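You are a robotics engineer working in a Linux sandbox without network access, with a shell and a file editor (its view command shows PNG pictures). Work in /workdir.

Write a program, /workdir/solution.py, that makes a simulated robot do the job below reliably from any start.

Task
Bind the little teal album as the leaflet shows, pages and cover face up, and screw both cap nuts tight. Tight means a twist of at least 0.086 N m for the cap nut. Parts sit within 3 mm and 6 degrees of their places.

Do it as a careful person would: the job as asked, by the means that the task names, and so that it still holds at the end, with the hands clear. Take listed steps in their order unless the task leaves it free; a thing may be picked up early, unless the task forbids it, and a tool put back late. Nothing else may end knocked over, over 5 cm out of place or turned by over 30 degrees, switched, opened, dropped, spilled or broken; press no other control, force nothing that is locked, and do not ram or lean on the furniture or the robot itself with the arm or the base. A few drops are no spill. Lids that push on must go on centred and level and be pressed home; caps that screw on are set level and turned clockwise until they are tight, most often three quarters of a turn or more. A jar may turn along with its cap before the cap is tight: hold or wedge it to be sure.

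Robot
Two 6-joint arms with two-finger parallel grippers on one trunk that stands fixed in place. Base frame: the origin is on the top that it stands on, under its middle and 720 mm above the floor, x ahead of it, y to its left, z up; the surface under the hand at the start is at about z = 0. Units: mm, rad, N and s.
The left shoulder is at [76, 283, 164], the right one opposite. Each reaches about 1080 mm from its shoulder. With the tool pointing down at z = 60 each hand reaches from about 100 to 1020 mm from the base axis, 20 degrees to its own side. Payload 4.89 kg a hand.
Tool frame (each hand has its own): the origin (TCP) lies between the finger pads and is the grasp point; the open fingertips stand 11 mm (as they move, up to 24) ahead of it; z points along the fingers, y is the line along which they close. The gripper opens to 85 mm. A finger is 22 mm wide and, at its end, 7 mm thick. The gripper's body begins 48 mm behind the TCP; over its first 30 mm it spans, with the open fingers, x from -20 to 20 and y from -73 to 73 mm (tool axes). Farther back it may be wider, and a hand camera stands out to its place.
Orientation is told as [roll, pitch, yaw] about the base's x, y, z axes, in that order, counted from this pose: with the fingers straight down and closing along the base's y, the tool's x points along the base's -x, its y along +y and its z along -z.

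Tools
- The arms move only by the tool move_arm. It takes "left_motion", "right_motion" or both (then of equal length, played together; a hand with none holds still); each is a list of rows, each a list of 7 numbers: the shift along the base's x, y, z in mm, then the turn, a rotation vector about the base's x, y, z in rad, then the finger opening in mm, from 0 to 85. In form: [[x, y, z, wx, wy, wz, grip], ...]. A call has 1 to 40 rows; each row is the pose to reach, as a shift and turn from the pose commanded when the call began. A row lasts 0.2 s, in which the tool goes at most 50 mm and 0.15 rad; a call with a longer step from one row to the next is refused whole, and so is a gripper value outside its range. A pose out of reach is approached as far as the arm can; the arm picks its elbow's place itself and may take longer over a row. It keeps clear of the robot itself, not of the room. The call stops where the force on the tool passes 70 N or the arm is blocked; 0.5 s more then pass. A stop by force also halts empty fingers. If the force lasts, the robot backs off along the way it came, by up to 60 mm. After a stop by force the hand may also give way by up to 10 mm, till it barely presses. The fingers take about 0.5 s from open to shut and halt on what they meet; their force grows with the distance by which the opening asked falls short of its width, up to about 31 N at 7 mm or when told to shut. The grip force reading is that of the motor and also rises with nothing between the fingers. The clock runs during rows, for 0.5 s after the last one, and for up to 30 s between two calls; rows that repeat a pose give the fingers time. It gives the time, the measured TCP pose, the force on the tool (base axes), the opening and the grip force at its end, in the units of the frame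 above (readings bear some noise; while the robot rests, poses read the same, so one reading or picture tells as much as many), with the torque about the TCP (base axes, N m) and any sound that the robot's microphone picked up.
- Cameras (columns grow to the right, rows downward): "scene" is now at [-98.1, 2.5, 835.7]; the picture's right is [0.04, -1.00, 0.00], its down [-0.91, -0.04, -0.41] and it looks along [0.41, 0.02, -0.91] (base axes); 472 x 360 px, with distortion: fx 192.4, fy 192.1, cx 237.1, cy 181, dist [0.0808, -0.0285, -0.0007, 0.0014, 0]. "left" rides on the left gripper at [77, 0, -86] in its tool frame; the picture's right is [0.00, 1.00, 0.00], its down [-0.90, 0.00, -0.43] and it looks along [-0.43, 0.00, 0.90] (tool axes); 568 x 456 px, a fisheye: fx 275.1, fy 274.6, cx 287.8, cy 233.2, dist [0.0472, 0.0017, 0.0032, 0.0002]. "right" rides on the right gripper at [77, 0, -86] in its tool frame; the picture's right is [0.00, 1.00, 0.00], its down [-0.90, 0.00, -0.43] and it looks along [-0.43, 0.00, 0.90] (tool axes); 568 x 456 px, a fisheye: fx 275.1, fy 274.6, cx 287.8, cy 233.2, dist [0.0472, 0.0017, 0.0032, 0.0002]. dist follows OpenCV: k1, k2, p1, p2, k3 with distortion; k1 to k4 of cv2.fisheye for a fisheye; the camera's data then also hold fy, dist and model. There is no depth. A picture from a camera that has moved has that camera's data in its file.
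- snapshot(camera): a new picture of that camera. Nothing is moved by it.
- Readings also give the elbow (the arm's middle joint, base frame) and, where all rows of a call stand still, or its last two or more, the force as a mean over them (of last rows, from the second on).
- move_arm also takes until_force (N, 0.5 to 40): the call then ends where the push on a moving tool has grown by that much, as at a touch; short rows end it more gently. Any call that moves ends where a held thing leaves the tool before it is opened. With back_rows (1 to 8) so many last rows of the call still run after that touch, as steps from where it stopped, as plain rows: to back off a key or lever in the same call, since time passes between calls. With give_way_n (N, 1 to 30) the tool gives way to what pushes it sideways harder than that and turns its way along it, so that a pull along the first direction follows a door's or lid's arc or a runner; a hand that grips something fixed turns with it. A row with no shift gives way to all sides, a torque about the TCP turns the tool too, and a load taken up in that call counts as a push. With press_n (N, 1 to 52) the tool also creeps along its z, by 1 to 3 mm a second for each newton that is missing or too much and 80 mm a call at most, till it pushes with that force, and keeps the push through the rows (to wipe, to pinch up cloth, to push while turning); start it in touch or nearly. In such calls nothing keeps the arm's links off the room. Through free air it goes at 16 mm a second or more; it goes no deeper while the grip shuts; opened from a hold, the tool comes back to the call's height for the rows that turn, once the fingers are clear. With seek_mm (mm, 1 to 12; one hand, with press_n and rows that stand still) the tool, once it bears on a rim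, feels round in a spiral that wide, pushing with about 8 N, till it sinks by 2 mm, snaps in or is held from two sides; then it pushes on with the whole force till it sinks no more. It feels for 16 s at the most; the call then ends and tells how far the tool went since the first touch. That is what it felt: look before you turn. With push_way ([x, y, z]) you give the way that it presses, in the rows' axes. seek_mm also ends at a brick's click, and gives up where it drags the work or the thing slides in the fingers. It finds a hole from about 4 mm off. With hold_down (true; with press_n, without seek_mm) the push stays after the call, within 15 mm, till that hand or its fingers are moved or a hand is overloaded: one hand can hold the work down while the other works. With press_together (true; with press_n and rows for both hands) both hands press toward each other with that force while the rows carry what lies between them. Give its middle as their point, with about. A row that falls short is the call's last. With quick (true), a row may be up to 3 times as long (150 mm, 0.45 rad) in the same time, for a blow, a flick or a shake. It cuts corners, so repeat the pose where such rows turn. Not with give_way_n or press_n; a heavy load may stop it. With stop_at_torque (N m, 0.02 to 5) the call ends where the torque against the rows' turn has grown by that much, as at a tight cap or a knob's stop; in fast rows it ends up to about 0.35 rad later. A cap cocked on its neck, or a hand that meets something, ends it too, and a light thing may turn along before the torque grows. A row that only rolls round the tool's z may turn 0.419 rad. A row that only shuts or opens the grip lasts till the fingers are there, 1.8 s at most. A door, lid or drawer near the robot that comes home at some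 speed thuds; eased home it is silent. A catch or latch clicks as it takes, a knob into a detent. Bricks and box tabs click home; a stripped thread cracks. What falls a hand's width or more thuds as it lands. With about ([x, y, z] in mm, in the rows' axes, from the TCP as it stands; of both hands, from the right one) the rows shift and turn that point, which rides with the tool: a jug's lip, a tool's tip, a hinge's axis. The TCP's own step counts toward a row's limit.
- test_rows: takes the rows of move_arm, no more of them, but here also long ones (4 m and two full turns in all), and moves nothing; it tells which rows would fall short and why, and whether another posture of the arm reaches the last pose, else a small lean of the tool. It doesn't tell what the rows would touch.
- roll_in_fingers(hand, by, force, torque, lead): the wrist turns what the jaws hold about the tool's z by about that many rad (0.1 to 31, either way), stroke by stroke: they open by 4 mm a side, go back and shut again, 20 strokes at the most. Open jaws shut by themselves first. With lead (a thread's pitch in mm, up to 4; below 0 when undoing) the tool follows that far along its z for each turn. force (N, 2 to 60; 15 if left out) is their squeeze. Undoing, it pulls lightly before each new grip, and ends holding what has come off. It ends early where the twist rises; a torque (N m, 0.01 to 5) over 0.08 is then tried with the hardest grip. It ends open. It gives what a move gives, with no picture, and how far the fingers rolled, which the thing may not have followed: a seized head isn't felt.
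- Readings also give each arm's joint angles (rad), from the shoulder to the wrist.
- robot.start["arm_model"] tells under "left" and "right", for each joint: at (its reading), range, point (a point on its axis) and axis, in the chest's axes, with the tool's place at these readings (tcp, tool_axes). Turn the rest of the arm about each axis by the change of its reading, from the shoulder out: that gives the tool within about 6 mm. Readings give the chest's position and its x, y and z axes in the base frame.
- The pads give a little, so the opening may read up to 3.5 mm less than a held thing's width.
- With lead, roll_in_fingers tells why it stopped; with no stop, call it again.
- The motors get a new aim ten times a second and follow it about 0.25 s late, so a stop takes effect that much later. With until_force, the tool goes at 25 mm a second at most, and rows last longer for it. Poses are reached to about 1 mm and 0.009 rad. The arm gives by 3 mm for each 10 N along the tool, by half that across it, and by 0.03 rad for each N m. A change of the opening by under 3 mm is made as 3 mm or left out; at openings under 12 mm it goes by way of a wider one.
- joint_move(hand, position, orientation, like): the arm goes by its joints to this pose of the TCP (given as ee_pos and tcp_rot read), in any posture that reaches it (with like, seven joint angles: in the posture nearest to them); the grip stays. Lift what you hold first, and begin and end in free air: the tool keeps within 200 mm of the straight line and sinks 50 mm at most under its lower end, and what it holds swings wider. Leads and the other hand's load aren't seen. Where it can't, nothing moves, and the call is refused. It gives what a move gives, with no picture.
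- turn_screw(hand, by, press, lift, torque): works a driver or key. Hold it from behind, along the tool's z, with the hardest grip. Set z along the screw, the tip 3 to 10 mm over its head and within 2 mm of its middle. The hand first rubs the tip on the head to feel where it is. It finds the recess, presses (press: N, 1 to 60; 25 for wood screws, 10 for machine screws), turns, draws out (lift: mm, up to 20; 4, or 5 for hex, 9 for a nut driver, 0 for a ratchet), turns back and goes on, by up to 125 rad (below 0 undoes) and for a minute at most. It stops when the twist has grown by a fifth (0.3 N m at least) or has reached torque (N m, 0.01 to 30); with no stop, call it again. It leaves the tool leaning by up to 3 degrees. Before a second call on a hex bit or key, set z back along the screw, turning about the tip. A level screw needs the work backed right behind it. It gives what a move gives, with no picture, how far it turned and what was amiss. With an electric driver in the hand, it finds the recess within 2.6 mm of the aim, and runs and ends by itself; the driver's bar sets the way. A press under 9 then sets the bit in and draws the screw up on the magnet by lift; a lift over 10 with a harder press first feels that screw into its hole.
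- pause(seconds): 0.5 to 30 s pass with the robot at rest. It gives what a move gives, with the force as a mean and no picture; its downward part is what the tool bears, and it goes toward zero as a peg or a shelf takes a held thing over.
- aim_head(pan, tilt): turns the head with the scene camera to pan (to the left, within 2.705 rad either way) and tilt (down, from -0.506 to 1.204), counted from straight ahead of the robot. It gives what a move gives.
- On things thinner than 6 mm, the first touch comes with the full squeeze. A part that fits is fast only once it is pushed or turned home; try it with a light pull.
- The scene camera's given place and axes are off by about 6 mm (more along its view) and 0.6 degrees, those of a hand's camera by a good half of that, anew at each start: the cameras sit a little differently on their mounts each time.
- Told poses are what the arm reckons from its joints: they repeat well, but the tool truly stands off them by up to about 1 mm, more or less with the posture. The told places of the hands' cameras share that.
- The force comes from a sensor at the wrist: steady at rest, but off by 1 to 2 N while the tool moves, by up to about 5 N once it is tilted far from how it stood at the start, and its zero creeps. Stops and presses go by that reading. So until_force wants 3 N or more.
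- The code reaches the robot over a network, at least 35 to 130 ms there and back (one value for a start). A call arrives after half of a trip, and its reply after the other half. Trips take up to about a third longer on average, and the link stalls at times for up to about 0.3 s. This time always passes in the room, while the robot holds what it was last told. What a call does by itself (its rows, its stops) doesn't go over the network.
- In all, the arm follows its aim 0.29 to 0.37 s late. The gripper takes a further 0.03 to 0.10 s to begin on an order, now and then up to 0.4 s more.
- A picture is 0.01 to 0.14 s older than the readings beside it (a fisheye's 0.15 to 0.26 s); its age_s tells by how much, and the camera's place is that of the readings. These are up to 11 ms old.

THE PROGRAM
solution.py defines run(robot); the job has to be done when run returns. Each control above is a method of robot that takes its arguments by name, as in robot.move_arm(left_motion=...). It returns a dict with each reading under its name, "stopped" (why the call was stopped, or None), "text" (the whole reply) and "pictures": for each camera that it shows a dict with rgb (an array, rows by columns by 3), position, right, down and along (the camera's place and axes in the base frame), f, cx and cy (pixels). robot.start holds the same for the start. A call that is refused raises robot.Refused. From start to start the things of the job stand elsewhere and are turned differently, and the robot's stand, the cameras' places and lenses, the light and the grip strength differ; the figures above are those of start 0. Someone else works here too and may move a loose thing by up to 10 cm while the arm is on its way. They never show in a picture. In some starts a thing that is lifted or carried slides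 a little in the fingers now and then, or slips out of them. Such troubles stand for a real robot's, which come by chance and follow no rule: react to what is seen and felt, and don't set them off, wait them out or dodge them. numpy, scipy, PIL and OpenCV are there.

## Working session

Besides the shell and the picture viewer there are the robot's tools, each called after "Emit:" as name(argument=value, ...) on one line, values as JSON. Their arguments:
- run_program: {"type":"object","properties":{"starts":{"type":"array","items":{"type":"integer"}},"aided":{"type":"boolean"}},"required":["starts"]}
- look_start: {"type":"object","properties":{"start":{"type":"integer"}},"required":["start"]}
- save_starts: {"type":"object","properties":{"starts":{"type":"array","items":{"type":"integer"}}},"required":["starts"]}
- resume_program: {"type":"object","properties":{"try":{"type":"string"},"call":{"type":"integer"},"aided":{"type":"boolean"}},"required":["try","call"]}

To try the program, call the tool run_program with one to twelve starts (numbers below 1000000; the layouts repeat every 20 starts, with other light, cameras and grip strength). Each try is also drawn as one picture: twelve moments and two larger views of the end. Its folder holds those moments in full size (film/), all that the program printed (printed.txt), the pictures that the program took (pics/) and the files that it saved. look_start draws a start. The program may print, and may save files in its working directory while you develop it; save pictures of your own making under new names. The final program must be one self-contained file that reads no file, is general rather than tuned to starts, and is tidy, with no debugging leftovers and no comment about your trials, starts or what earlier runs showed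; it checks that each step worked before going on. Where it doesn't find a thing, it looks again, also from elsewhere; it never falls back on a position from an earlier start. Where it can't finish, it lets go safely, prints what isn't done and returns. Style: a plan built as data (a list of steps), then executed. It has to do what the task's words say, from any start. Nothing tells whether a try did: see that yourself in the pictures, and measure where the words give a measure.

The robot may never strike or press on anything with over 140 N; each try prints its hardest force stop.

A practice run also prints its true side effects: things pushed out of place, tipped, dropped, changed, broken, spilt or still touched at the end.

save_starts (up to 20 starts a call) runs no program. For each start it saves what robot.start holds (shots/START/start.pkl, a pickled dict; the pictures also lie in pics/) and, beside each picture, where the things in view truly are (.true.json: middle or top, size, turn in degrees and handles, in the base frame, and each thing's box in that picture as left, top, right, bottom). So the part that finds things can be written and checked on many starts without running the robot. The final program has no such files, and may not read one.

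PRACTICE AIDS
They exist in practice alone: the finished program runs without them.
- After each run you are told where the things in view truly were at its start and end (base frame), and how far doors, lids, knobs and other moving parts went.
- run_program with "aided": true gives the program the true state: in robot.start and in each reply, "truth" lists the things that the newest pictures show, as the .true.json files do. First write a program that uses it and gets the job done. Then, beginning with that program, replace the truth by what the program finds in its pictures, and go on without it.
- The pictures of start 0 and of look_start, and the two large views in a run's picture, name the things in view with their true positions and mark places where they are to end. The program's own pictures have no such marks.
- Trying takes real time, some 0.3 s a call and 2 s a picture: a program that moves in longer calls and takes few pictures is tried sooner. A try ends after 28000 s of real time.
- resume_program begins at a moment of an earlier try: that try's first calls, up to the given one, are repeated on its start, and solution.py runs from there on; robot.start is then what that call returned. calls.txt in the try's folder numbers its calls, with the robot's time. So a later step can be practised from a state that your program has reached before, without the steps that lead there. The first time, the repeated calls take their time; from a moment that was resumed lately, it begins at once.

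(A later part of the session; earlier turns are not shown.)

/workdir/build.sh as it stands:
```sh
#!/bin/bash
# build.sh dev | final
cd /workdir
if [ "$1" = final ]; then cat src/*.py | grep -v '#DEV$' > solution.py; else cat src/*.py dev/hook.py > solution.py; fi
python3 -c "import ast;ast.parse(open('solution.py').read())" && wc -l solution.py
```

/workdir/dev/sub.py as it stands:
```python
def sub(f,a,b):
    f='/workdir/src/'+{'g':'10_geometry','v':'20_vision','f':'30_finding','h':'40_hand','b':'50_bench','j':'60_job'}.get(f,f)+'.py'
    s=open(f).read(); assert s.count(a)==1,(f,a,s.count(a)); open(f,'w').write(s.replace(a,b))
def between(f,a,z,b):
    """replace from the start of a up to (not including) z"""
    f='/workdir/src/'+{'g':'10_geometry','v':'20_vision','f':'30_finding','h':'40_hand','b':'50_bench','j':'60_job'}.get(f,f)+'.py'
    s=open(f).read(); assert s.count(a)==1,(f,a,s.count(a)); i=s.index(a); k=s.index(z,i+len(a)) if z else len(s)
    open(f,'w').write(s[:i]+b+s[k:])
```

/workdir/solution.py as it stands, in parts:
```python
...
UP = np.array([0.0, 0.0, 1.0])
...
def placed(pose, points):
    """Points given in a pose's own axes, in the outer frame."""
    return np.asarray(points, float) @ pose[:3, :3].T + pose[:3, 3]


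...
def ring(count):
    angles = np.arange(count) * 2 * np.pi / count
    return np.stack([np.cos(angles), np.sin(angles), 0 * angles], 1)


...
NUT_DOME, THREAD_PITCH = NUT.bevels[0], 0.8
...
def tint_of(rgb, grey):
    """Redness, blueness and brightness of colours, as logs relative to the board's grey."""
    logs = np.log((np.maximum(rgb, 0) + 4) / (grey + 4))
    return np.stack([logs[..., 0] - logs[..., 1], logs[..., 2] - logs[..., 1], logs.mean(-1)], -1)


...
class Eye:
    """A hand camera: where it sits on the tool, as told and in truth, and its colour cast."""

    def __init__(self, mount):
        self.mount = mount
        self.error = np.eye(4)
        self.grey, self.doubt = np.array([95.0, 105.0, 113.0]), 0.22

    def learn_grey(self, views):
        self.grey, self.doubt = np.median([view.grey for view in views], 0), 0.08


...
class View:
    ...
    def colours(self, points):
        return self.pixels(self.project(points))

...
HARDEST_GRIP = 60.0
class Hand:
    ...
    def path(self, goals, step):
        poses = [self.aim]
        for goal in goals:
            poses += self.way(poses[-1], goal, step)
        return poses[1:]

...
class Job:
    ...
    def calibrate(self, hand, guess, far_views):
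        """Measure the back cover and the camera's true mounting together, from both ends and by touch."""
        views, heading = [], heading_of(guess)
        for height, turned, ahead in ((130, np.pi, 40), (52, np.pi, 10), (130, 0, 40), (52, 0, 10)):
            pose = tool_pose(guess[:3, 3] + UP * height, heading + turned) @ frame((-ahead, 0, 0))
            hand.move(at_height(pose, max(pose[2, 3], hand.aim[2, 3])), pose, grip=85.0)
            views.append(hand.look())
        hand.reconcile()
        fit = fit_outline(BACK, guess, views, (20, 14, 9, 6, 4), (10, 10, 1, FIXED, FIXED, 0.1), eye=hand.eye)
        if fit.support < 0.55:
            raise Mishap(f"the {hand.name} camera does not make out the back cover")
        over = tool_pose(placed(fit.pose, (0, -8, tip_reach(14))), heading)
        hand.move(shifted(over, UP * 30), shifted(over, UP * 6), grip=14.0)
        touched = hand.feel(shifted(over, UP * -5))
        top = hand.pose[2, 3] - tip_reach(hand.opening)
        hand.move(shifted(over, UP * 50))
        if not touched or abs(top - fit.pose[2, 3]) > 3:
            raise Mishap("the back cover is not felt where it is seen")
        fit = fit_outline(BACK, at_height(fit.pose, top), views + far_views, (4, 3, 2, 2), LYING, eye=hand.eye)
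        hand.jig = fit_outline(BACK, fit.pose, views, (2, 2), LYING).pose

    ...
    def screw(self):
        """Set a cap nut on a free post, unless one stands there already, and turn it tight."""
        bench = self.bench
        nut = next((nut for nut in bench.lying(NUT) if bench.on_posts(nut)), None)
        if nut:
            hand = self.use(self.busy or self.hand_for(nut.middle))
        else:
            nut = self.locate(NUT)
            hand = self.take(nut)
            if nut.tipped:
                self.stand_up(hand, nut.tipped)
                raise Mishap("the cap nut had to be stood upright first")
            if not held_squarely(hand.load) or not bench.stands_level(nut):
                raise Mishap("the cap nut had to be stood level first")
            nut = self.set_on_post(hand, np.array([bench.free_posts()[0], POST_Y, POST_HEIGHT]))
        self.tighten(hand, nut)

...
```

```bash
cd /workdir && grep -h "\] posts " runs/0[2-4]*/log.txt | sed -E 's/ +/ /g' | tail -50; awk 'length>125{print FILENAME": "FNR": "$0}' solution.py
```

```text
[18] posts right [ 0.14 0.81 -0. ] [ 0.19 -0.19 -0. ] [0.79, 0.6]
[98] posts right [ 0.19 0.45 -0. ] [-0.25 -0.55 -0. ] [0.56, 0.57]
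[18] posts right [ 0.06 0.82 -0. ] [ 0.18 -0.63 0. ] [0.8, 0.76]
[18] posts right [-0.06 0.54 -0. ] [ 0.18 -0.45 -0. ] [0.79, 0.76]
[102] posts right [-0.1 1.11 -0. ] [ 0.04 -0.66 -0. ] [0.69, 0.6]
[18] posts right [ 0.11 0.29 -0. ] [ 0.03 -0.4 -0. ] [0.95, 0.94]
[107] posts right [-0.34 0.54 -0. ] [-0.18 -1.14 0. ] [0.65, 0.7]
[18] posts right [ 0.19 0.19 -0. ] [ 0.18 -0.29 -0. ] [0.81, 0.95]
[120] posts right [ 0.03 0.53 -0. ] [ 0.09 -0.9 0. ] [0.73, 0.54]
[18] posts right [ 0.01 0.51 -0. ] [ 0.13 -0.64 -0. ] [0.76, 0.76]
[98] posts right [-0.27 0.84 -0. ] [ 0.16 -1.39 0. ] [0.58, 0.56]
[18] posts right [ 0.2 1.04 -0. ] [ 0.19 -0.39 -0. ] [0.74, 0.71]
[18] posts right [ 0.12 0.63 -0. ] [-0.21 -0.17 -0. ] [0.79, 0.73]
[18] posts right [-0.11 0.81 0. ] [ 0.04 -0.42 -0. ] [0.73, 0.8]
[91] posts right [-0.12 0.91 -0. ] [-0.03 -1.24 0. ] [0.71, 0.61]
[18] posts right [-0.2 0.71 -0. ] [-0.11 -0.6 -0. ] [0.76, 0.61]
[23] posts right [-0.04 0.69 -0. ] [-0.12 -0.43 -0. ] [0.76, 0.65]
[107] posts right [-0.02 1.6 -0. ] [ 0.73 -0.3 -0. ] [0.63, 0.6]
[18] posts right [-0.06 0.28 -0. ] [ 0.08 -0.28 -0. ] [0.93, 0.74]
[110] posts right [-0.16 0.53 -0. ] [ 0.09 -0.99 -0. ] [0.62, 0.61]
[18] posts right [ 0.39 0.38 -0. ] [ 0.26 -0.4 -0. ] [0.86, 0.76]
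[96] posts right [-0.1 0.88 -0. ] [-0.27 -0.75 -0. ] [0.68, 0.63]
[18] posts right [ 0.13 0.47 -0. ] [-0.04 -0.56 0. ] [0.83, 0.76]
[23] posts right [-0.03 0.59 -0. ] [ 0.21 -0.2 -0. ] [0.79, 0.79]
[29] posts right [ 0.08 0.61 -0. ] [-0.09 -0.52 0. ] [0.8, 0.77]
[133] posts right [-0.13 0.72 0. ] [-0.25 -0.27 -0. ] [0.7, 0.67]
[18] posts right [ 0.15 0.24 -0. ] [ 0.43 0.01 -0. ] [0.75, 0.93]
[101] posts right [0.1 0.87 0. ] [ 0.51 -0.28 -0. ] [0.64, 0.58]
[18] posts right [-0.18 0.72 -0. ] [ 0.2 -0.64 -0. ] [0.71, 0.75]
[94] posts right [-0.2 1.05 -0. ] [ 0.07 -1.21 0. ] [0.67, 0.56]
[18] posts right [ 0.07 0.2 -0. ] [ 0.19 -0.21 -0. ] [0.9, 0.87]
[100] posts right [0.1 0.86 0. ] [ 0.12 -1.02 0. ] [0.63, 0.64]
[18] posts right [-0.19 0.39 -0. ] [-0.16 -0.12 -0. ] [0.81, 0.88]
[18] posts right [-0.02 0.69 -0. ] [-0.22 -0.31 -0. ] [0.79, 0.71]
[111] posts right [0.08 1.34 0. ] [-0.01 0.24 -0. ] [0.67, 0.7]
[18] posts right [ 0.57 0.55 -0. ] [-0.03 -0.26 0. ] [0.71, 0.75]
[112] posts right [0.36 0.57 0. ] [ 0.06 -0.95 0. ] [0.54, 0.55]
[18] posts right [-0.21 0.68 -0. ] [ 0.01 -0.66 -0. ] [0.69, 0.81]
[99] posts right [-0.29 0.47 -0. ] [ 0.38 -0.87 -0. ] [0.55, 0.68]
[18] posts right [ 0.22 0.66 -0. ] [ 0.03 0.07 -0. ] [0.8, 0.86]
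[96] posts right [ 0.32 0.79 -0. ] [ 0.21 -1.07 0. ] [0.64, 0.6]
[18] posts right [ 0.08 0.89 -0. ] [ 0.06 -0.22 -0. ] [0.67, 0.64]
[115] posts left [-0.2 0.93 -0. ] [-0.4 -0.44 -0. ] [0.67, 0.65]
[143] posts left [ 0.21 0.46 -0. ] [ 0.48 -1.2 0. ] [0.61, 0.67]
[18] posts right [ 0.06 0.56 -0. ] [-0.2 -0.56 -0. ] [0.79, 0.64]
[113] posts right [ 0.05 0.95 -0. ] [ 0.29 -1.1 0. ] [0.67, 0.65]
[18] posts right [ 0.01 0.79 -0. ] [ 0.14 -0.15 -0. ] [0.77, 0.76]
[108] posts right [ 0.25 0.39 -0. ] [ 0.43 -1.02 -0. ] [0.57, 0.68]
[18] posts right [ 0.26 0.77 -0. ] [-0.1 -0.26 -0. ] [0.71, 0.69]
[101] posts right [-0.12 1.19 0. ] [ 0.05 -1.06 -0. ] [0.62, 0.55]
solution.py: 618:         own, round_it = (tint_of(view.colours(placed(pose, radius * ring(16) - 3 * UP)), view.grey)[:, 1] for radius in (3, 15))
solution.py: 877:         self.reply = self.robot.roll_in_fingers(hand=self.name, by=angle, force=HARDEST_GRIP, torque=torque, lead=THREAD_PITCH)
solution.py: 1198:     edges = [((x, side * kind.width / 2, 0), -side * part.pose[:3, 1], abs(x) / 3) for side in (-1, 1) for x in (0, -50, 50, -63, 63)]
```

```bash
cd /workdir && python3 - <<'E'
import sys; sys.path.insert(0,'dev')
from sub import *
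sub('f','''        own, round_it = (tint_of(view.colours(placed(pose, radius * ring(16) - 3 * UP)), view.grey)[:, 1] for radius in (3, 15))
''','''        own, round_it = (tint_of(view.colours(placed(pose, radius * ring(16) - 3 * UP)), view.grey)[:, 1]
                         for radius in (3, 15))
''')
sub('h','''hand=self.name, by=angle, force=HARDEST_GRIP, torque=torque, lead=THREAD_PITCH)''','''hand=self.name, by=angle, force=HARDEST_GRIP,
                                                torque=torque, lead=THREAD_PITCH)''')
sub('b','''abs(x) / 3) for side in (-1, 1) for x in (0, -50, 50, -63, 63)]''','''abs(x) / 3)
             for side in (-1, 1) for x in (0, -50, 50, -63, 63)]''')
sub('v','as told and in truth, and','as told and as measured, and')
sub('j',"the camera's true mounting together","the camera's mounting together")
sub('j','the cap nut had to be stood level first','the cap nut has to be stood level first')
E
./build.sh final; python3 -c "import solution" && rm -rf /tmp/src_046 && cp -r src /tmp/src_046 && cp solution.py /tmp/final_046.py; grep -n "DEV\|note(" solution.py
```

```text
1862 solution.py
```

Emit:
run_program(starts=[100,101,102,103,104,105,106,107,118,119], aided=false)

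```text
start 100: the program ran to its end; ended at 783 s after 306 calls; force stops 0; side effects: none; picture: runs/046_start100/film.png
truly, at the start (base frame, mm): yellow album page middle [367.0, -147.0, 18.0], turned -105.0 degrees; spacer strip middle [183.0, 208.0, 8.0], turned -17.0 degrees; pink album page middle [277.0, 348.0, 15.0], turned -122.0 degrees; spacer strip middle [264.0, -298.0, 21.0], turned 171.0 degrees; cream album page middle [339.0, 183.0, 15.0], turned 139.0 degrees; front cover middle [240.0, -345.0, 18.0], turned -88.0 degrees; cap nut middle [398.0, -250.0, 12.0], turned 81.0 degrees; cap nut middle [252.0, -133.0, 12.0], turned -104.0 degrees; album leaflet middle [520.0, -15.0, 133.0], turned -90.0 degrees; iron heat dial middle [770.0, 95.0, 238.0], turned to 0.0 degrees (shut 0.0, open 270.0); iron middle [770.0, 110.0, 235.0], turned -90.0 degrees; quilt square middle [768.0, -332.0, 160.0], its own corners [[923.0, -160.0, 160.0], [619.0, -178.0, 163.0], [624.0, -484.0, 161.0], [927.0, -468.0, 167.0]], 100% lying open; ironing board middle [770.0, -300.0, -281.0], turned -90.0 degrees; album project board middle [290.0, -15.0, 8.0], turned -90.0 degrees; back cover middle [250.0, -15.0, 20.0], turned -90.0 degrees
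truly, at the end (base frame, mm): yellow album page middle [251.0, -15.0, 12.0], turned -89.0 degrees; pink album page middle [251.0, -15.0, 17.0], turned -90.0 degrees; front cover middle [251.0, -15.0, 23.0], turned -89.0 degrees; cap nut middle [270.0, -55.0, 30.0], turned 74.0 degrees; cap nut middle [270.0, 25.0, 30.0], turned -126.0 degrees; quilt square middle [768.0, -332.0, 160.0], its own corners [[923.0, -160.0, 160.0], [619.0, -178.0, 163.0], [624.0, -484.0, 161.0], [927.0, -468.0, 167.0]], 100% lying open
truly, parts that move: iron heat dial turns from 0 (shut) to 270 (open) degrees: 0 at the start, 0 to 0 on the way, 0 at the end
The album is bound.

start 101: the program ran to its end; ended at 898 s after 390 calls; force stops 0; side effects: none; picture: runs/046_start101/film.png
truly, at the start (base frame, mm): yellow album page middle [369.0, -243.0, 15.0], turned 133.0 degrees; spacer strip middle [319.0, 64.0, 8.0], turned -39.0 degrees; pink album page middle [424.0, 289.0, 14.0], turned 167.0 degrees; spacer strip middle [216.0, -206.0, 7.0], turned -61.0 degrees; cream album page middle [359.0, 152.0, 15.0], turned 136.0 degrees; front cover middle [290.0, -395.0, 18.0], turned -88.0 degrees; cap nut middle [209.0, -158.0, 6.0], turned -73.0 degrees; cap nut middle [346.0, -441.0, 12.0], turned 152.0 degrees; album leaflet middle [570.0, -65.0, 133.0], turned -90.0 degrees; iron heat dial middle [820.0, 45.0, 238.0], turned to 0.0 degrees (shut 0.0, open 270.0); iron middle [820.0, 60.0, 235.0], turned -90.0 degrees; quilt square middle [818.0, -382.0, 160.0], its own corners [[973.0, -210.0, 160.0], [669.0, -228.0, 163.0], [674.0, -534.0, 161.0], [977.0, -518.0, 167.0]], 100% lying open; album project board middle [340.0, -65.0, 8.0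], turned -90.0 degrees; ironing board middle [820.0, -350.0, -281.0], turned -90.0 degrees; back cover middle [300.0, -65.0, 20.0], turned -90.0 degrees
truly, at the end (base frame, mm): yellow album page middle [300.0, -65.0, 11.0], turned -90.0 degrees; pink album page middle [300.0, -66.0, 17.0], turned -90.0 degrees; front cover middle [299.0, -66.0, 23.0], turned -89.0 degrees; cap nut middle [320.0, -105.0, 30.0], turned 169.0 degrees; cap nut middle [319.0, -25.0, 30.0], turned 161.0 degrees; album leaflet middle [570.0, -65.0, 133.0], turned -90.0 degrees
truly, parts that move: iron heat dial turns from 0 (shut) to 270 (open) degrees: 0 at the start, 0 to 0 on the way, 0 at the end
Setback: the cream page sits askew in the fingers
Setback: the cap nut has moved
Setback: the cap nut has to be stood level first
The album is bound.

start 102: the program ran to its end; ended at 809 s after 307 calls; force stops 0; side effects: none; picture: runs/046_start102/film.png
truly, at the start (base frame, mm): yellow album page middle [407.0, -160.0, 16.0], turned -93.0 degrees; spacer strip middle [311.0, 63.0, 16.0], turned -167.0 degrees; pink album page middle [362.0, 198.0, 15.0], turned -162.0 degrees; spacer strip middle [246.0, -288.0, 8.0], turned 155.0 degrees; cream album page middle [402.0, 4.0, 13.0], turned -108.0 degrees; front cover middle [290.0, -395.0, 18.0], turned -88.0 degrees; cap nut middle [241.0, -101.0, 12.0], turned 18.0 degrees; cap nut middle [236.0, 8.0, 12.0], turned -162.0 degrees; iron heat dial middle [820.0, 45.0, 238.0], turned to 0.0 degrees (shut 0.0, open 270.0); iron middle [820.0, 60.0, 235.0], turned -90.0 degrees; album leaflet middle [570.0, -65.0, 133.0], turned -90.0 degrees; quilt square middle [818.0, -382.0, 160.0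], its own corners [[973.0, -210.0, 160.0], [669.0, -228.0, 163.0], [674.0, -534.0, 161.0], [977.0, -518.0, 167.0]], 100% lying open; ironing board middle [820.0, -350.0, -281.0], turned -90.0 degrees; album project board middle [340.0, -65.0, 8.0], turned -90.0 degrees; back cover middle [300.0, -65.0, 20.0], turned -90.0 degrees
truly, at the end (base frame, mm): yellow album page middle [300.0, -65.0, 11.0], turned -90.0 degrees; pink album page middle [300.0, -65.0, 17.0], turned -89.0 degrees; front cover middle [299.0, -65.0, 23.0], turned -89.0 degrees; cap nut middle [320.0, -105.0, 30.0], turned -28.0 degrees; cap nut middle [319.0, -25.0, 30.0], turned 162.0 degrees; album leaflet middle [570.0, -65.0, 133.0], turned -90.0 degrees
truly, parts that move: iron heat dial turns from 0 (shut) to 270 (open) degrees: 0 at the start, 0 to 0 on the way, 0 at the end
The album is bound.

start 103: the program ran to its end; ended at 846 s after 314 calls; force stops 0; side effects: none; picture: runs/046_start103/film.png
truly, at the start (base frame, mm): yellow album page middle [351.0, -259.0, 9.0], turned 59.0 degrees; spacer strip middle [300.0, 29.0, 8.0], turned -174.0 degrees; pink album page middle [364.0, 369.0, 11.0], turned 160.0 degrees; spacer strip middle [415.0, -354.0, 15.0], turned -175.0 degrees; cream album page middle [349.0, 100.0, 13.0], turned 145.0 degrees; front cover middle [290.0, -395.0, 18.0], turned -88.0 degrees; cap nut middle [224.0, -14.0, 12.0], turned -30.0 degrees; cap nut middle [455.0, -451.0, 12.0], turned 162.0 degrees; album leaflet middle [570.0, -65.0, 133.0], turned -90.0 degrees; iron heat dial middle [820.0, 45.0, 238.0], turned to 0.0 degrees (shut 0.0, open 270.0); iron middle [820.0, 60.0, 235.0], turned -90.0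 degrees; quilt square middle [818.0, -382.0, 160.0], its own corners [[973.0, -210.0, 160.0], [669.0, -228.0, 163.0], [674.0, -534.0, 161.0], [977.0, -518.0, 167.0]], 100% lying open; ironing board middle [820.0, -350.0, -281.0], turned -90.0 degrees; album project board middle [340.0, -65.0, 8.0], turned -90.0 degrees; back cover middle [300.0, -65.0, 20.0], turned -90.0 degrees
truly, at the end (base frame, mm): yellow album page middle [300.0, -66.0, 11.0], turned -90.0 degrees; pink album page middle [300.0, -66.0, 17.0], turned -90.0 degrees; front cover middle [299.0, -66.0, 23.0], turned -89.0 degrees; cap nut middle [319.0, -25.0, 30.0], turned -66.0 degrees; cap nut middle [320.0, -105.0, 30.0], turned -168.0 degrees; album leaflet middle [570.0, -65.0, 133.0], turned -90.0 degrees
truly, parts that move: iron heat dial turns from 0 (shut) to 270 (open) degrees: 0 at the start, 0 to 0 on the way, 0 at the end
The album is bound.

start 104: the program ran to its end; ended at 806 s after 313 calls; force stops 0; side effects: none; picture: runs/046_start104/film.png
truly, at the start (base frame, mm): yellow album page middle [340.0, -224.0, 14.0], turned 118.0 degrees; spacer strip middle [214.0, -25.0, 6.0], turned 73.0 degrees; pink album page middle [356.0, 285.0, 15.0], turned 41.0 degrees; spacer strip middle [285.0, -262.0, 8.0], turned 107.0 degrees; cream album page middle [350.0, 115.0, 13.0], turned 71.0 degrees; front cover middle [290.0, -395.0, 18.0], turned -88.0 degrees; cap nut middle [248.0, -237.0, 12.0], turned -42.0 degrees; cap nut middle [222.0, -163.0, 12.0], turned 87.0 degrees; quilt square middle [818.0, -382.0, 160.0], its own corners [[973.0, -210.0, 160.0], [669.0, -228.0, 163.0], [674.0, -534.0, 161.0], [977.0, -518.0, 167.0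]], 100% lying open; ironing board middle [820.0, -350.0, -281.0], turned -90.0 degrees; album leaflet middle [570.0, -65.0, 133.0], turned -90.0 degrees; iron heat dial middle [820.0, 45.0, 238.0], turned to 0.0 degrees (shut 0.0, open 270.0); iron middle [820.0, 60.0, 235.0], turned -90.0 degrees; album project board middle [340.0, -65.0, 8.0], turned -90.0 degrees; back cover middle [300.0, -65.0, 20.0], turned -90.0 degrees
truly, at the end (base frame, mm): yellow album page middle [299.0, -66.0, 11.0], turned -90.0 degrees; pink album page middle [300.0, -66.0, 17.0], turned -90.0 degrees; front cover middle [299.0, -66.0, 23.0], turned -90.0 degrees; cap nut middle [319.0, -25.0, 30.0], turned -44.0 degrees; cap nut middle [320.0, -105.0, 30.0], turned 59.0 degrees; album leaflet middle [570.0, -65.0, 133.0], turned -90.0 degrees
truly, parts that move: iron heat dial turns from 0 (shut) to 270 (open) degrees: 0 at the start, 0 to 0 on the way, 0 at the end
The album is bound.

start 105: the program ran to its end; ended at 870 s after 335 calls; force stops 0; side effects: none; picture: runs/046_start105/film.png
truly, at the start (base frame, mm): yellow album page middle [409.0, -210.0, 16.0], turned -80.0 degrees; spacer strip middle [224.0, 64.0, 8.0], turned -27.0 degrees; pink album page middle [339.0, 293.0, 15.0], turned 71.0 degrees; spacer strip middle [309.0, -310.0, 17.0], turned 66.0 degrees; cream album page middle [350.0, 133.0, 14.0], turned 58.0 degrees; front cover middle [290.0, -395.0, 18.0], turned -88.0 degrees; cap nut middle [318.0, -251.0, 12.0], turned 58.0 degrees; cap nut middle [428.0, -379.0, 12.0], turned -35.0 degrees; quilt square middle [818.0, -382.0, 160.0], its own corners [[973.0, -210.0, 160.0], [669.0, -228.0, 163.0],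 [674.0, -534.0, 161.0], [977.0, -518.0, 167.0]], 100% lying open; ironing board middle [820.0, -350.0, -281.0], turned -90.0 degrees; album leaflet middle [570.0, -65.0, 133.0], turned -90.0 degrees; iron heat dial middle [820.0, 45.0, 238.0], turned to 0.0 degrees (shut 0.0, open 270.0); iron middle [820.0, 60.0, 235.0], turned -90.0 degrees; album project board middle [340.0, -65.0, 8.0], turned -90.0 degrees; back cover middle [300.0, -65.0, 20.0], turned -90.0 degrees
truly, at the end (base frame, mm): yellow album page middle [300.0, -65.0, 11.0], turned -89.0 degrees; pink album page middle [300.0, -65.0, 17.0], turned -89.0 degrees; front cover middle [300.0, -65.0, 23.0], turned -89.0 degrees; cap nut middle [320.0, -105.0, 30.0], turned 37.0 degrees; cap nut middle [320.0, -25.0, 30.0], turned -5.0 degrees; album leaflet middle [570.0, -65.0, 133.0], turned -90.0 degrees
truly, parts that move: iron heat dial turns from 0 (shut) to 270 (open) degrees: 0 at the start, 0 to 0 on the way, 0 at the end
The album is bound.

start 106: the program ran to its end; ended at 818 s after 322 calls; force stops 0; side effects: none; picture: runs/046_start106/film.png
truly, at the start (base frame, mm): yellow album page middle [395.0, -235.0, 19.0], turned -92.0 degrees; spacer strip middle [404.0, 357.0, 13.0], turned -97.0 degrees; pink album page middle [464.0, 214.0, 11.0], turned -178.0 degrees; spacer strip middle [270.0, -235.0, 8.0], turned 163.0 degrees; cream album page middle [375.0, 98.0, 17.0], turned 101.0 degrees; front cover middle [290.0, -395.0, 18.0], turned -88.0 degrees; cap nut middle [291.0, 115.0, 12.0], turned 30.0 degrees; cap nut middle [395.0, -371.0, 12.0], turned -81.0 degrees; quilt square middle [818.0, -382.0, 160.0], its own corners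 [[973.0, -210.0, 160.0], [669.0, -228.0, 163.0], [674.0, -534.0, 161.0], [977.0, -518.0, 167.0]], 100% lying open; album leaflet middle [570.0, -65.0, 133.0], turned -90.0 degrees; ironing board middle [820.0, -350.0, -281.0], turned -90.0 degrees; iron heat dial middle [820.0, 45.0, 238.0], turned to 0.0 degrees (shut 0.0, open 270.0); iron middle [820.0, 60.0, 235.0], turned -90.0 degrees; album project board middle [340.0, -65.0, 8.0], turned -90.0 degrees
truly, at the end (base frame, mm): yellow album page middle [300.0, -65.0, 12.0], turned -90.0 degrees; pink album page middle [300.0, -65.0, 17.0], turned -90.0 degrees; front cover middle [300.0, -65.0, 23.0], turned -90.0 degrees; cap nut middle [319.0, -25.0, 30.0], turned -13.0 degrees; cap nut middle [320.0, -105.0, 30.0], turned -17.0 degrees; album leaflet middle [570.0, -65.0, 133.0], turned -90.0 degrees
truly, parts that move: iron heat dial turns from 0 (shut) to 270 (open) degrees: 0 at the start, 0 to 0 on the way, 0 at the end
The album is bound.

start 107: the program ran to its end; ended at 880 s after 351 calls; force stops 0; side effects: none; picture: runs/046_start107/film.png
truly, at the start (base frame, mm): yellow album page middle [372.0, -252.0, 18.0], turned 48.0 degrees; spacer strip middle [218.0, 126.0, 7.0], turned 26.0 degrees; pink album page middle [451.0, 314.0, 12.0], turned 3.0 degrees; spacer strip middle [430.0, -382.0, 8.0], turned 107.0 degrees; cream album page middle [384.0, 134.0, 13.0], turned 175.0 degrees; front cover middle [290.0, -395.0, 18.0], turned -88.0 degrees; cap nut middle [224.0, 46.0, 12.0], turned 38.0 degrees; cap nut middle [211.0, -224.0, 6.0], turned -56.0 degrees; album leaflet middle [570.0, -65.0, 133.0], turned -90.0 degrees; iron heat dial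 middle [820.0, 45.0, 238.0], turned to 0.0 degrees (shut 0.0, open 270.0); quilt square middle [818.0, -382.0, 160.0], its own corners [[973.0, -210.0, 160.0], [669.0, -227.0, 163.0], [674.0, -534.0, 161.0], [977.0, -518.0, 167.0]], 100% lying open; iron middle [820.0, 60.0, 235.0], turned -90.0 degrees; album project board middle [340.0, -65.0, 8.0], turned -90.0 degrees; back cover middle [300.0, -65.0, 20.0], turned -90.0 degrees; ironing board middle [820.0, -350.0, -281.0], turned -90.0 degrees
truly, at the end (base frame, mm): yellow album page middle [299.0, -65.0, 12.0], turned -89.0 degrees; pink album page middle [300.0, -65.0, 17.0], turned -90.0 degrees; front cover middle [300.0, -65.0, 23.0], turned -90.0 degrees; cap nut middle [319.0, -25.0, 30.0], turned -12.0 degrees; cap nut middle [320.0, -105.0, 30.0], turned -169.0 degrees; album leaflet middle [570.0, -65.0, 133.0], turned -90.0 degrees
truly, parts that move: iron heat dial turns from 0 (shut) to 270 (open) degrees: 0 at the start, 0 to 0 on the way, 0 at the end
Setback: the cap nut has to be stood level first
The album is bound.

start 118: the program ran to its end; ended at 808 s after 326 calls; force stops 0; side effects: none; picture: runs/046_start118/film.png
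truly, at the start (base frame, mm): yellow album page middle [380.0, -216.0, 16.0], turned 48.0 degrees; spacer strip middle [251.0, 177.0, 12.0], turned -16.0 degrees; pink album page middle [468.0, 238.0, 8.0], turned 111.0 degrees; spacer strip middle [332.0, -360.0, 18.0], turned 144.0 degrees; cream album page middle [421.0, 76.0, 15.0], turned -94.0 degrees; front cover middle [290.0, -395.0, 18.0], turned -88.0 degrees; cap nut middle [324.0, 61.0, 12.0], turned -175.0 degrees; quilt square middle [818.0, -382.0, 160.0], its own corners [[973.0, -210.0, 160.0], [669.0, -228.0, 163.0], [674.0, -534.0, 161.0], [977.0, -518.0, 167.0]], 100% lying open; album leaflet middle [570.0, -65.0, 133.0], turned -90.0 degrees; ironing board middle [820.0, -350.0, -281.0], turned -90.0 degrees; iron heat dial middle [820.0, 45.0, 238.0], turned to 0.0 degrees (shut 0.0, open 270.0); iron middle [820.0, 60.0, 235.0], turned -90.0 degrees; album project board middle [340.0, -65.0, 8.0], turned -90.0 degrees
truly, at the end (base frame, mm): yellow album page middle [300.0, -66.0, 11.0], turned -90.0 degrees; pink album page middle [300.0, -66.0, 17.0], turned -90.0 degrees; cream album page middle [299.0, -66.0, 20.0], turned -90.0 degrees; front cover middle [300.0, -66.0, 23.0], turned -90.0 degrees; cap nut middle [320.0, -105.0, 30.0], turned 131.0 degrees; cap nut middle [319.0, -25.0, 30.0], turned -66.0 degrees; album leaflet middle [570.0, -65.0, 133.0], turned -90.0 degrees
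truly, parts that move: iron heat dial turns from 0 (shut) to 270 (open) degrees: 0 at the start, 0 to 0 on the way, 0 at the end
The album is bound.

start 119: the program ran to its end; ended at 914 s after 388 calls; force stops 0; side effects: none; picture: runs/046_start119/film.png
truly, at the start (base frame, mm): yellow album page middle [404.0, -160.0, 16.0], turned -105.0 degrees; spacer strip middle [304.0, 158.0, 13.0], turned -116.0 degrees; pink album page middle [393.0, 299.0, 16.0], turned 102.0 degrees; spacer strip middle [444.0, -366.0, 8.0], turned -176.0 degrees; cream album page middle [374.0, 55.0, 17.0], turned 92.0 degrees; front cover middle [290.0, -395.0, 18.0], turned -88.0 degrees; cap nut middle [316.0, -196.0, 12.0], turned 136.0 degrees; cap nut middle [214.0, -267.0, 9.0], turned -146.0 degrees; quilt square middle [818.0, -382.0, 160.0], its own corners [[973.0, -210.0, 160.0], [669.0, -227.0, 163.0], [674.0, -534.0, 161.0], [977.0, -518.0, 167.0]], 100% lying open; iron heat dial middle [820.0, 45.0, 238.0], turned to 0.0 degrees (shut 0.0, open 270.0); iron middle [820.0, 60.0, 235.0], turned -90.0 degrees; ironing board middle [820.0, -350.0, -281.0], turned -90.0 degrees; album leaflet middle [570.0, -65.0, 133.0], turned -90.0 degrees
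truly, at the end (base frame, mm): yellow album page middle [301.0, -65.0, 12.0], turned -90.0 degrees; pink album page middle [300.0, -65.0, 17.0], turned -90.0 degrees; front cover middle [300.0, -65.0, 23.0], turned -90.0 degrees; cap nut middle [320.0, -25.0, 30.0], turned 135.0 degrees; cap nut middle [320.0, -105.0, 30.0], turned -174.0 degrees; album leaflet middle [570.0, -65.0, 133.0], turned -90.0 degrees
truly, parts that move: iron heat dial turns from 0 (shut) to 270 (open) degrees: 0 at the start, 0 to 0 on the way, 0 at the end
Setback: the spacer strip sits askew in the fingers
Setback: the cap nut has moved
Setback: the cap nut has to be stood level first
The album is bound.
```

View /workdir/runs/046_start101/film.png

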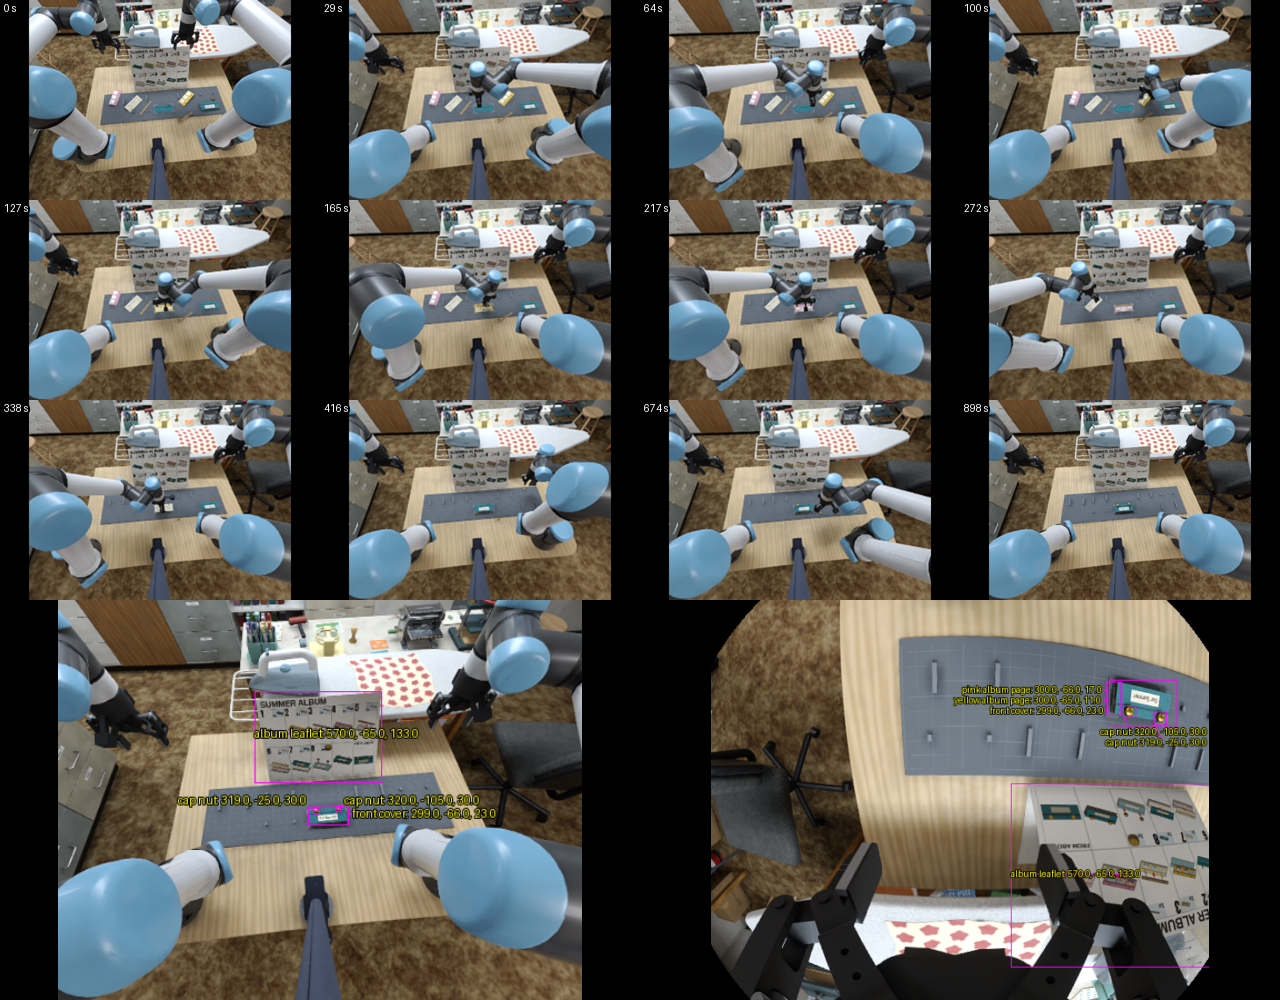

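```bash
cd /workdir; ls runs/046_start101 runs/046_start101/film; tail -25 runs/046_start101/calls.txt | cut -c1-220; for r in runs/046_*; do echo "$r: torque stops $(grep -c 'torque asked' $r/calls.txt) left-tool $(grep -c 'left the tool' $r/calls.txt) thud $(grep -ci 'thud' $r/calls.txt)"; done
```

```text
runs/046_start101:
calls.txt
film
film.png
pics
printed.txt
solution.py

runs/046_start101/film:
00_0s.png
01_29s.png
02_64s.png
03_100s.png
04_127s.png
05_165s.png
06_217s.png
07_272s.png
08_338s.png
09_416s.png
10_674s.png
11_898s.png
366 694.2 s move_arm
367 695.7 s move_arm
368 695.7 s snapshot
369 750.0 s roll_in_fingers
370 753.5 s move_arm
371 808.2 s roll_in_fingers
372 811.9 s move_arm
373 813.4 s move_arm
374 814.8 s move_arm
375 816.4 s move_arm
376 866.8 s roll_in_fingers
377 868.5 s move_arm
378 870.0 s move_arm
379 871.4 s move_arm
380 872.9 s move_arm
381 885.0 s roll_in_fingers
382 886.7 s move_arm
383 886.8 s test_rows
384 890.5 s move_arm
385 890.5 s snapshot
386 890.6 s test_rows
387 894.7 s move_arm
388 894.7 s snapshot
389 894.9 s test_rows
390 898.1 s move_arm
runs/046_start100: torque stops 0 left-tool 0 thud 0
runs/046_start101: torque stops 0 left-tool 0 thud 0
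runs/046_start102: torque stops 0 left-tool 0 thud 0
runs/046_start103: torque stops 0 left-tool 0 thud 0
runs/046_start104: torque stops 0 left-tool 0 thud 0
runs/046_start105: torque stops 0 left-tool 0 thud 0
runs/046_start106: torque stops 0 left-tool 0 thud 0
runs/046_start107: torque stops 0 left-tool 0 thud 0
runs/046_start118: torque stops 0 left-tool 0 thud 0
runs/046_start119: torque stops 0 left-tool 0 thud 0
```

```bash
cd /workdir && cat > dev/ends.py <<'E'
import sys,glob,cv2,numpy as np
tiles=[]
for r in sorted(glob.glob(f'/workdir/runs/{sys.argv[1]}_*')):
    p=sorted(glob.glob(r+'/pics/*.png'))
    im=cv2.imread(p[-1]) if p else np.zeros((456,568,3),np.uint8)
    im=cv2.resize(im[40:380,60:520],(380,281))
    cv2.putText(im,r[-3:]+' '+(p[-1].split('/')[-1] if p else ''),(3,18),0,0.55,(0,0,255),2)
    tiles.append(im)
while len(tiles)%4: tiles.append(tiles[0]*0)
cv2.imwrite('/workdir/m.png',np.vstack([np.hstack(tiles[i:i+4]) for i in range(0,len(tiles),4)]))
E
python3 dev/ends.py 046
```

```text
(no output)
```

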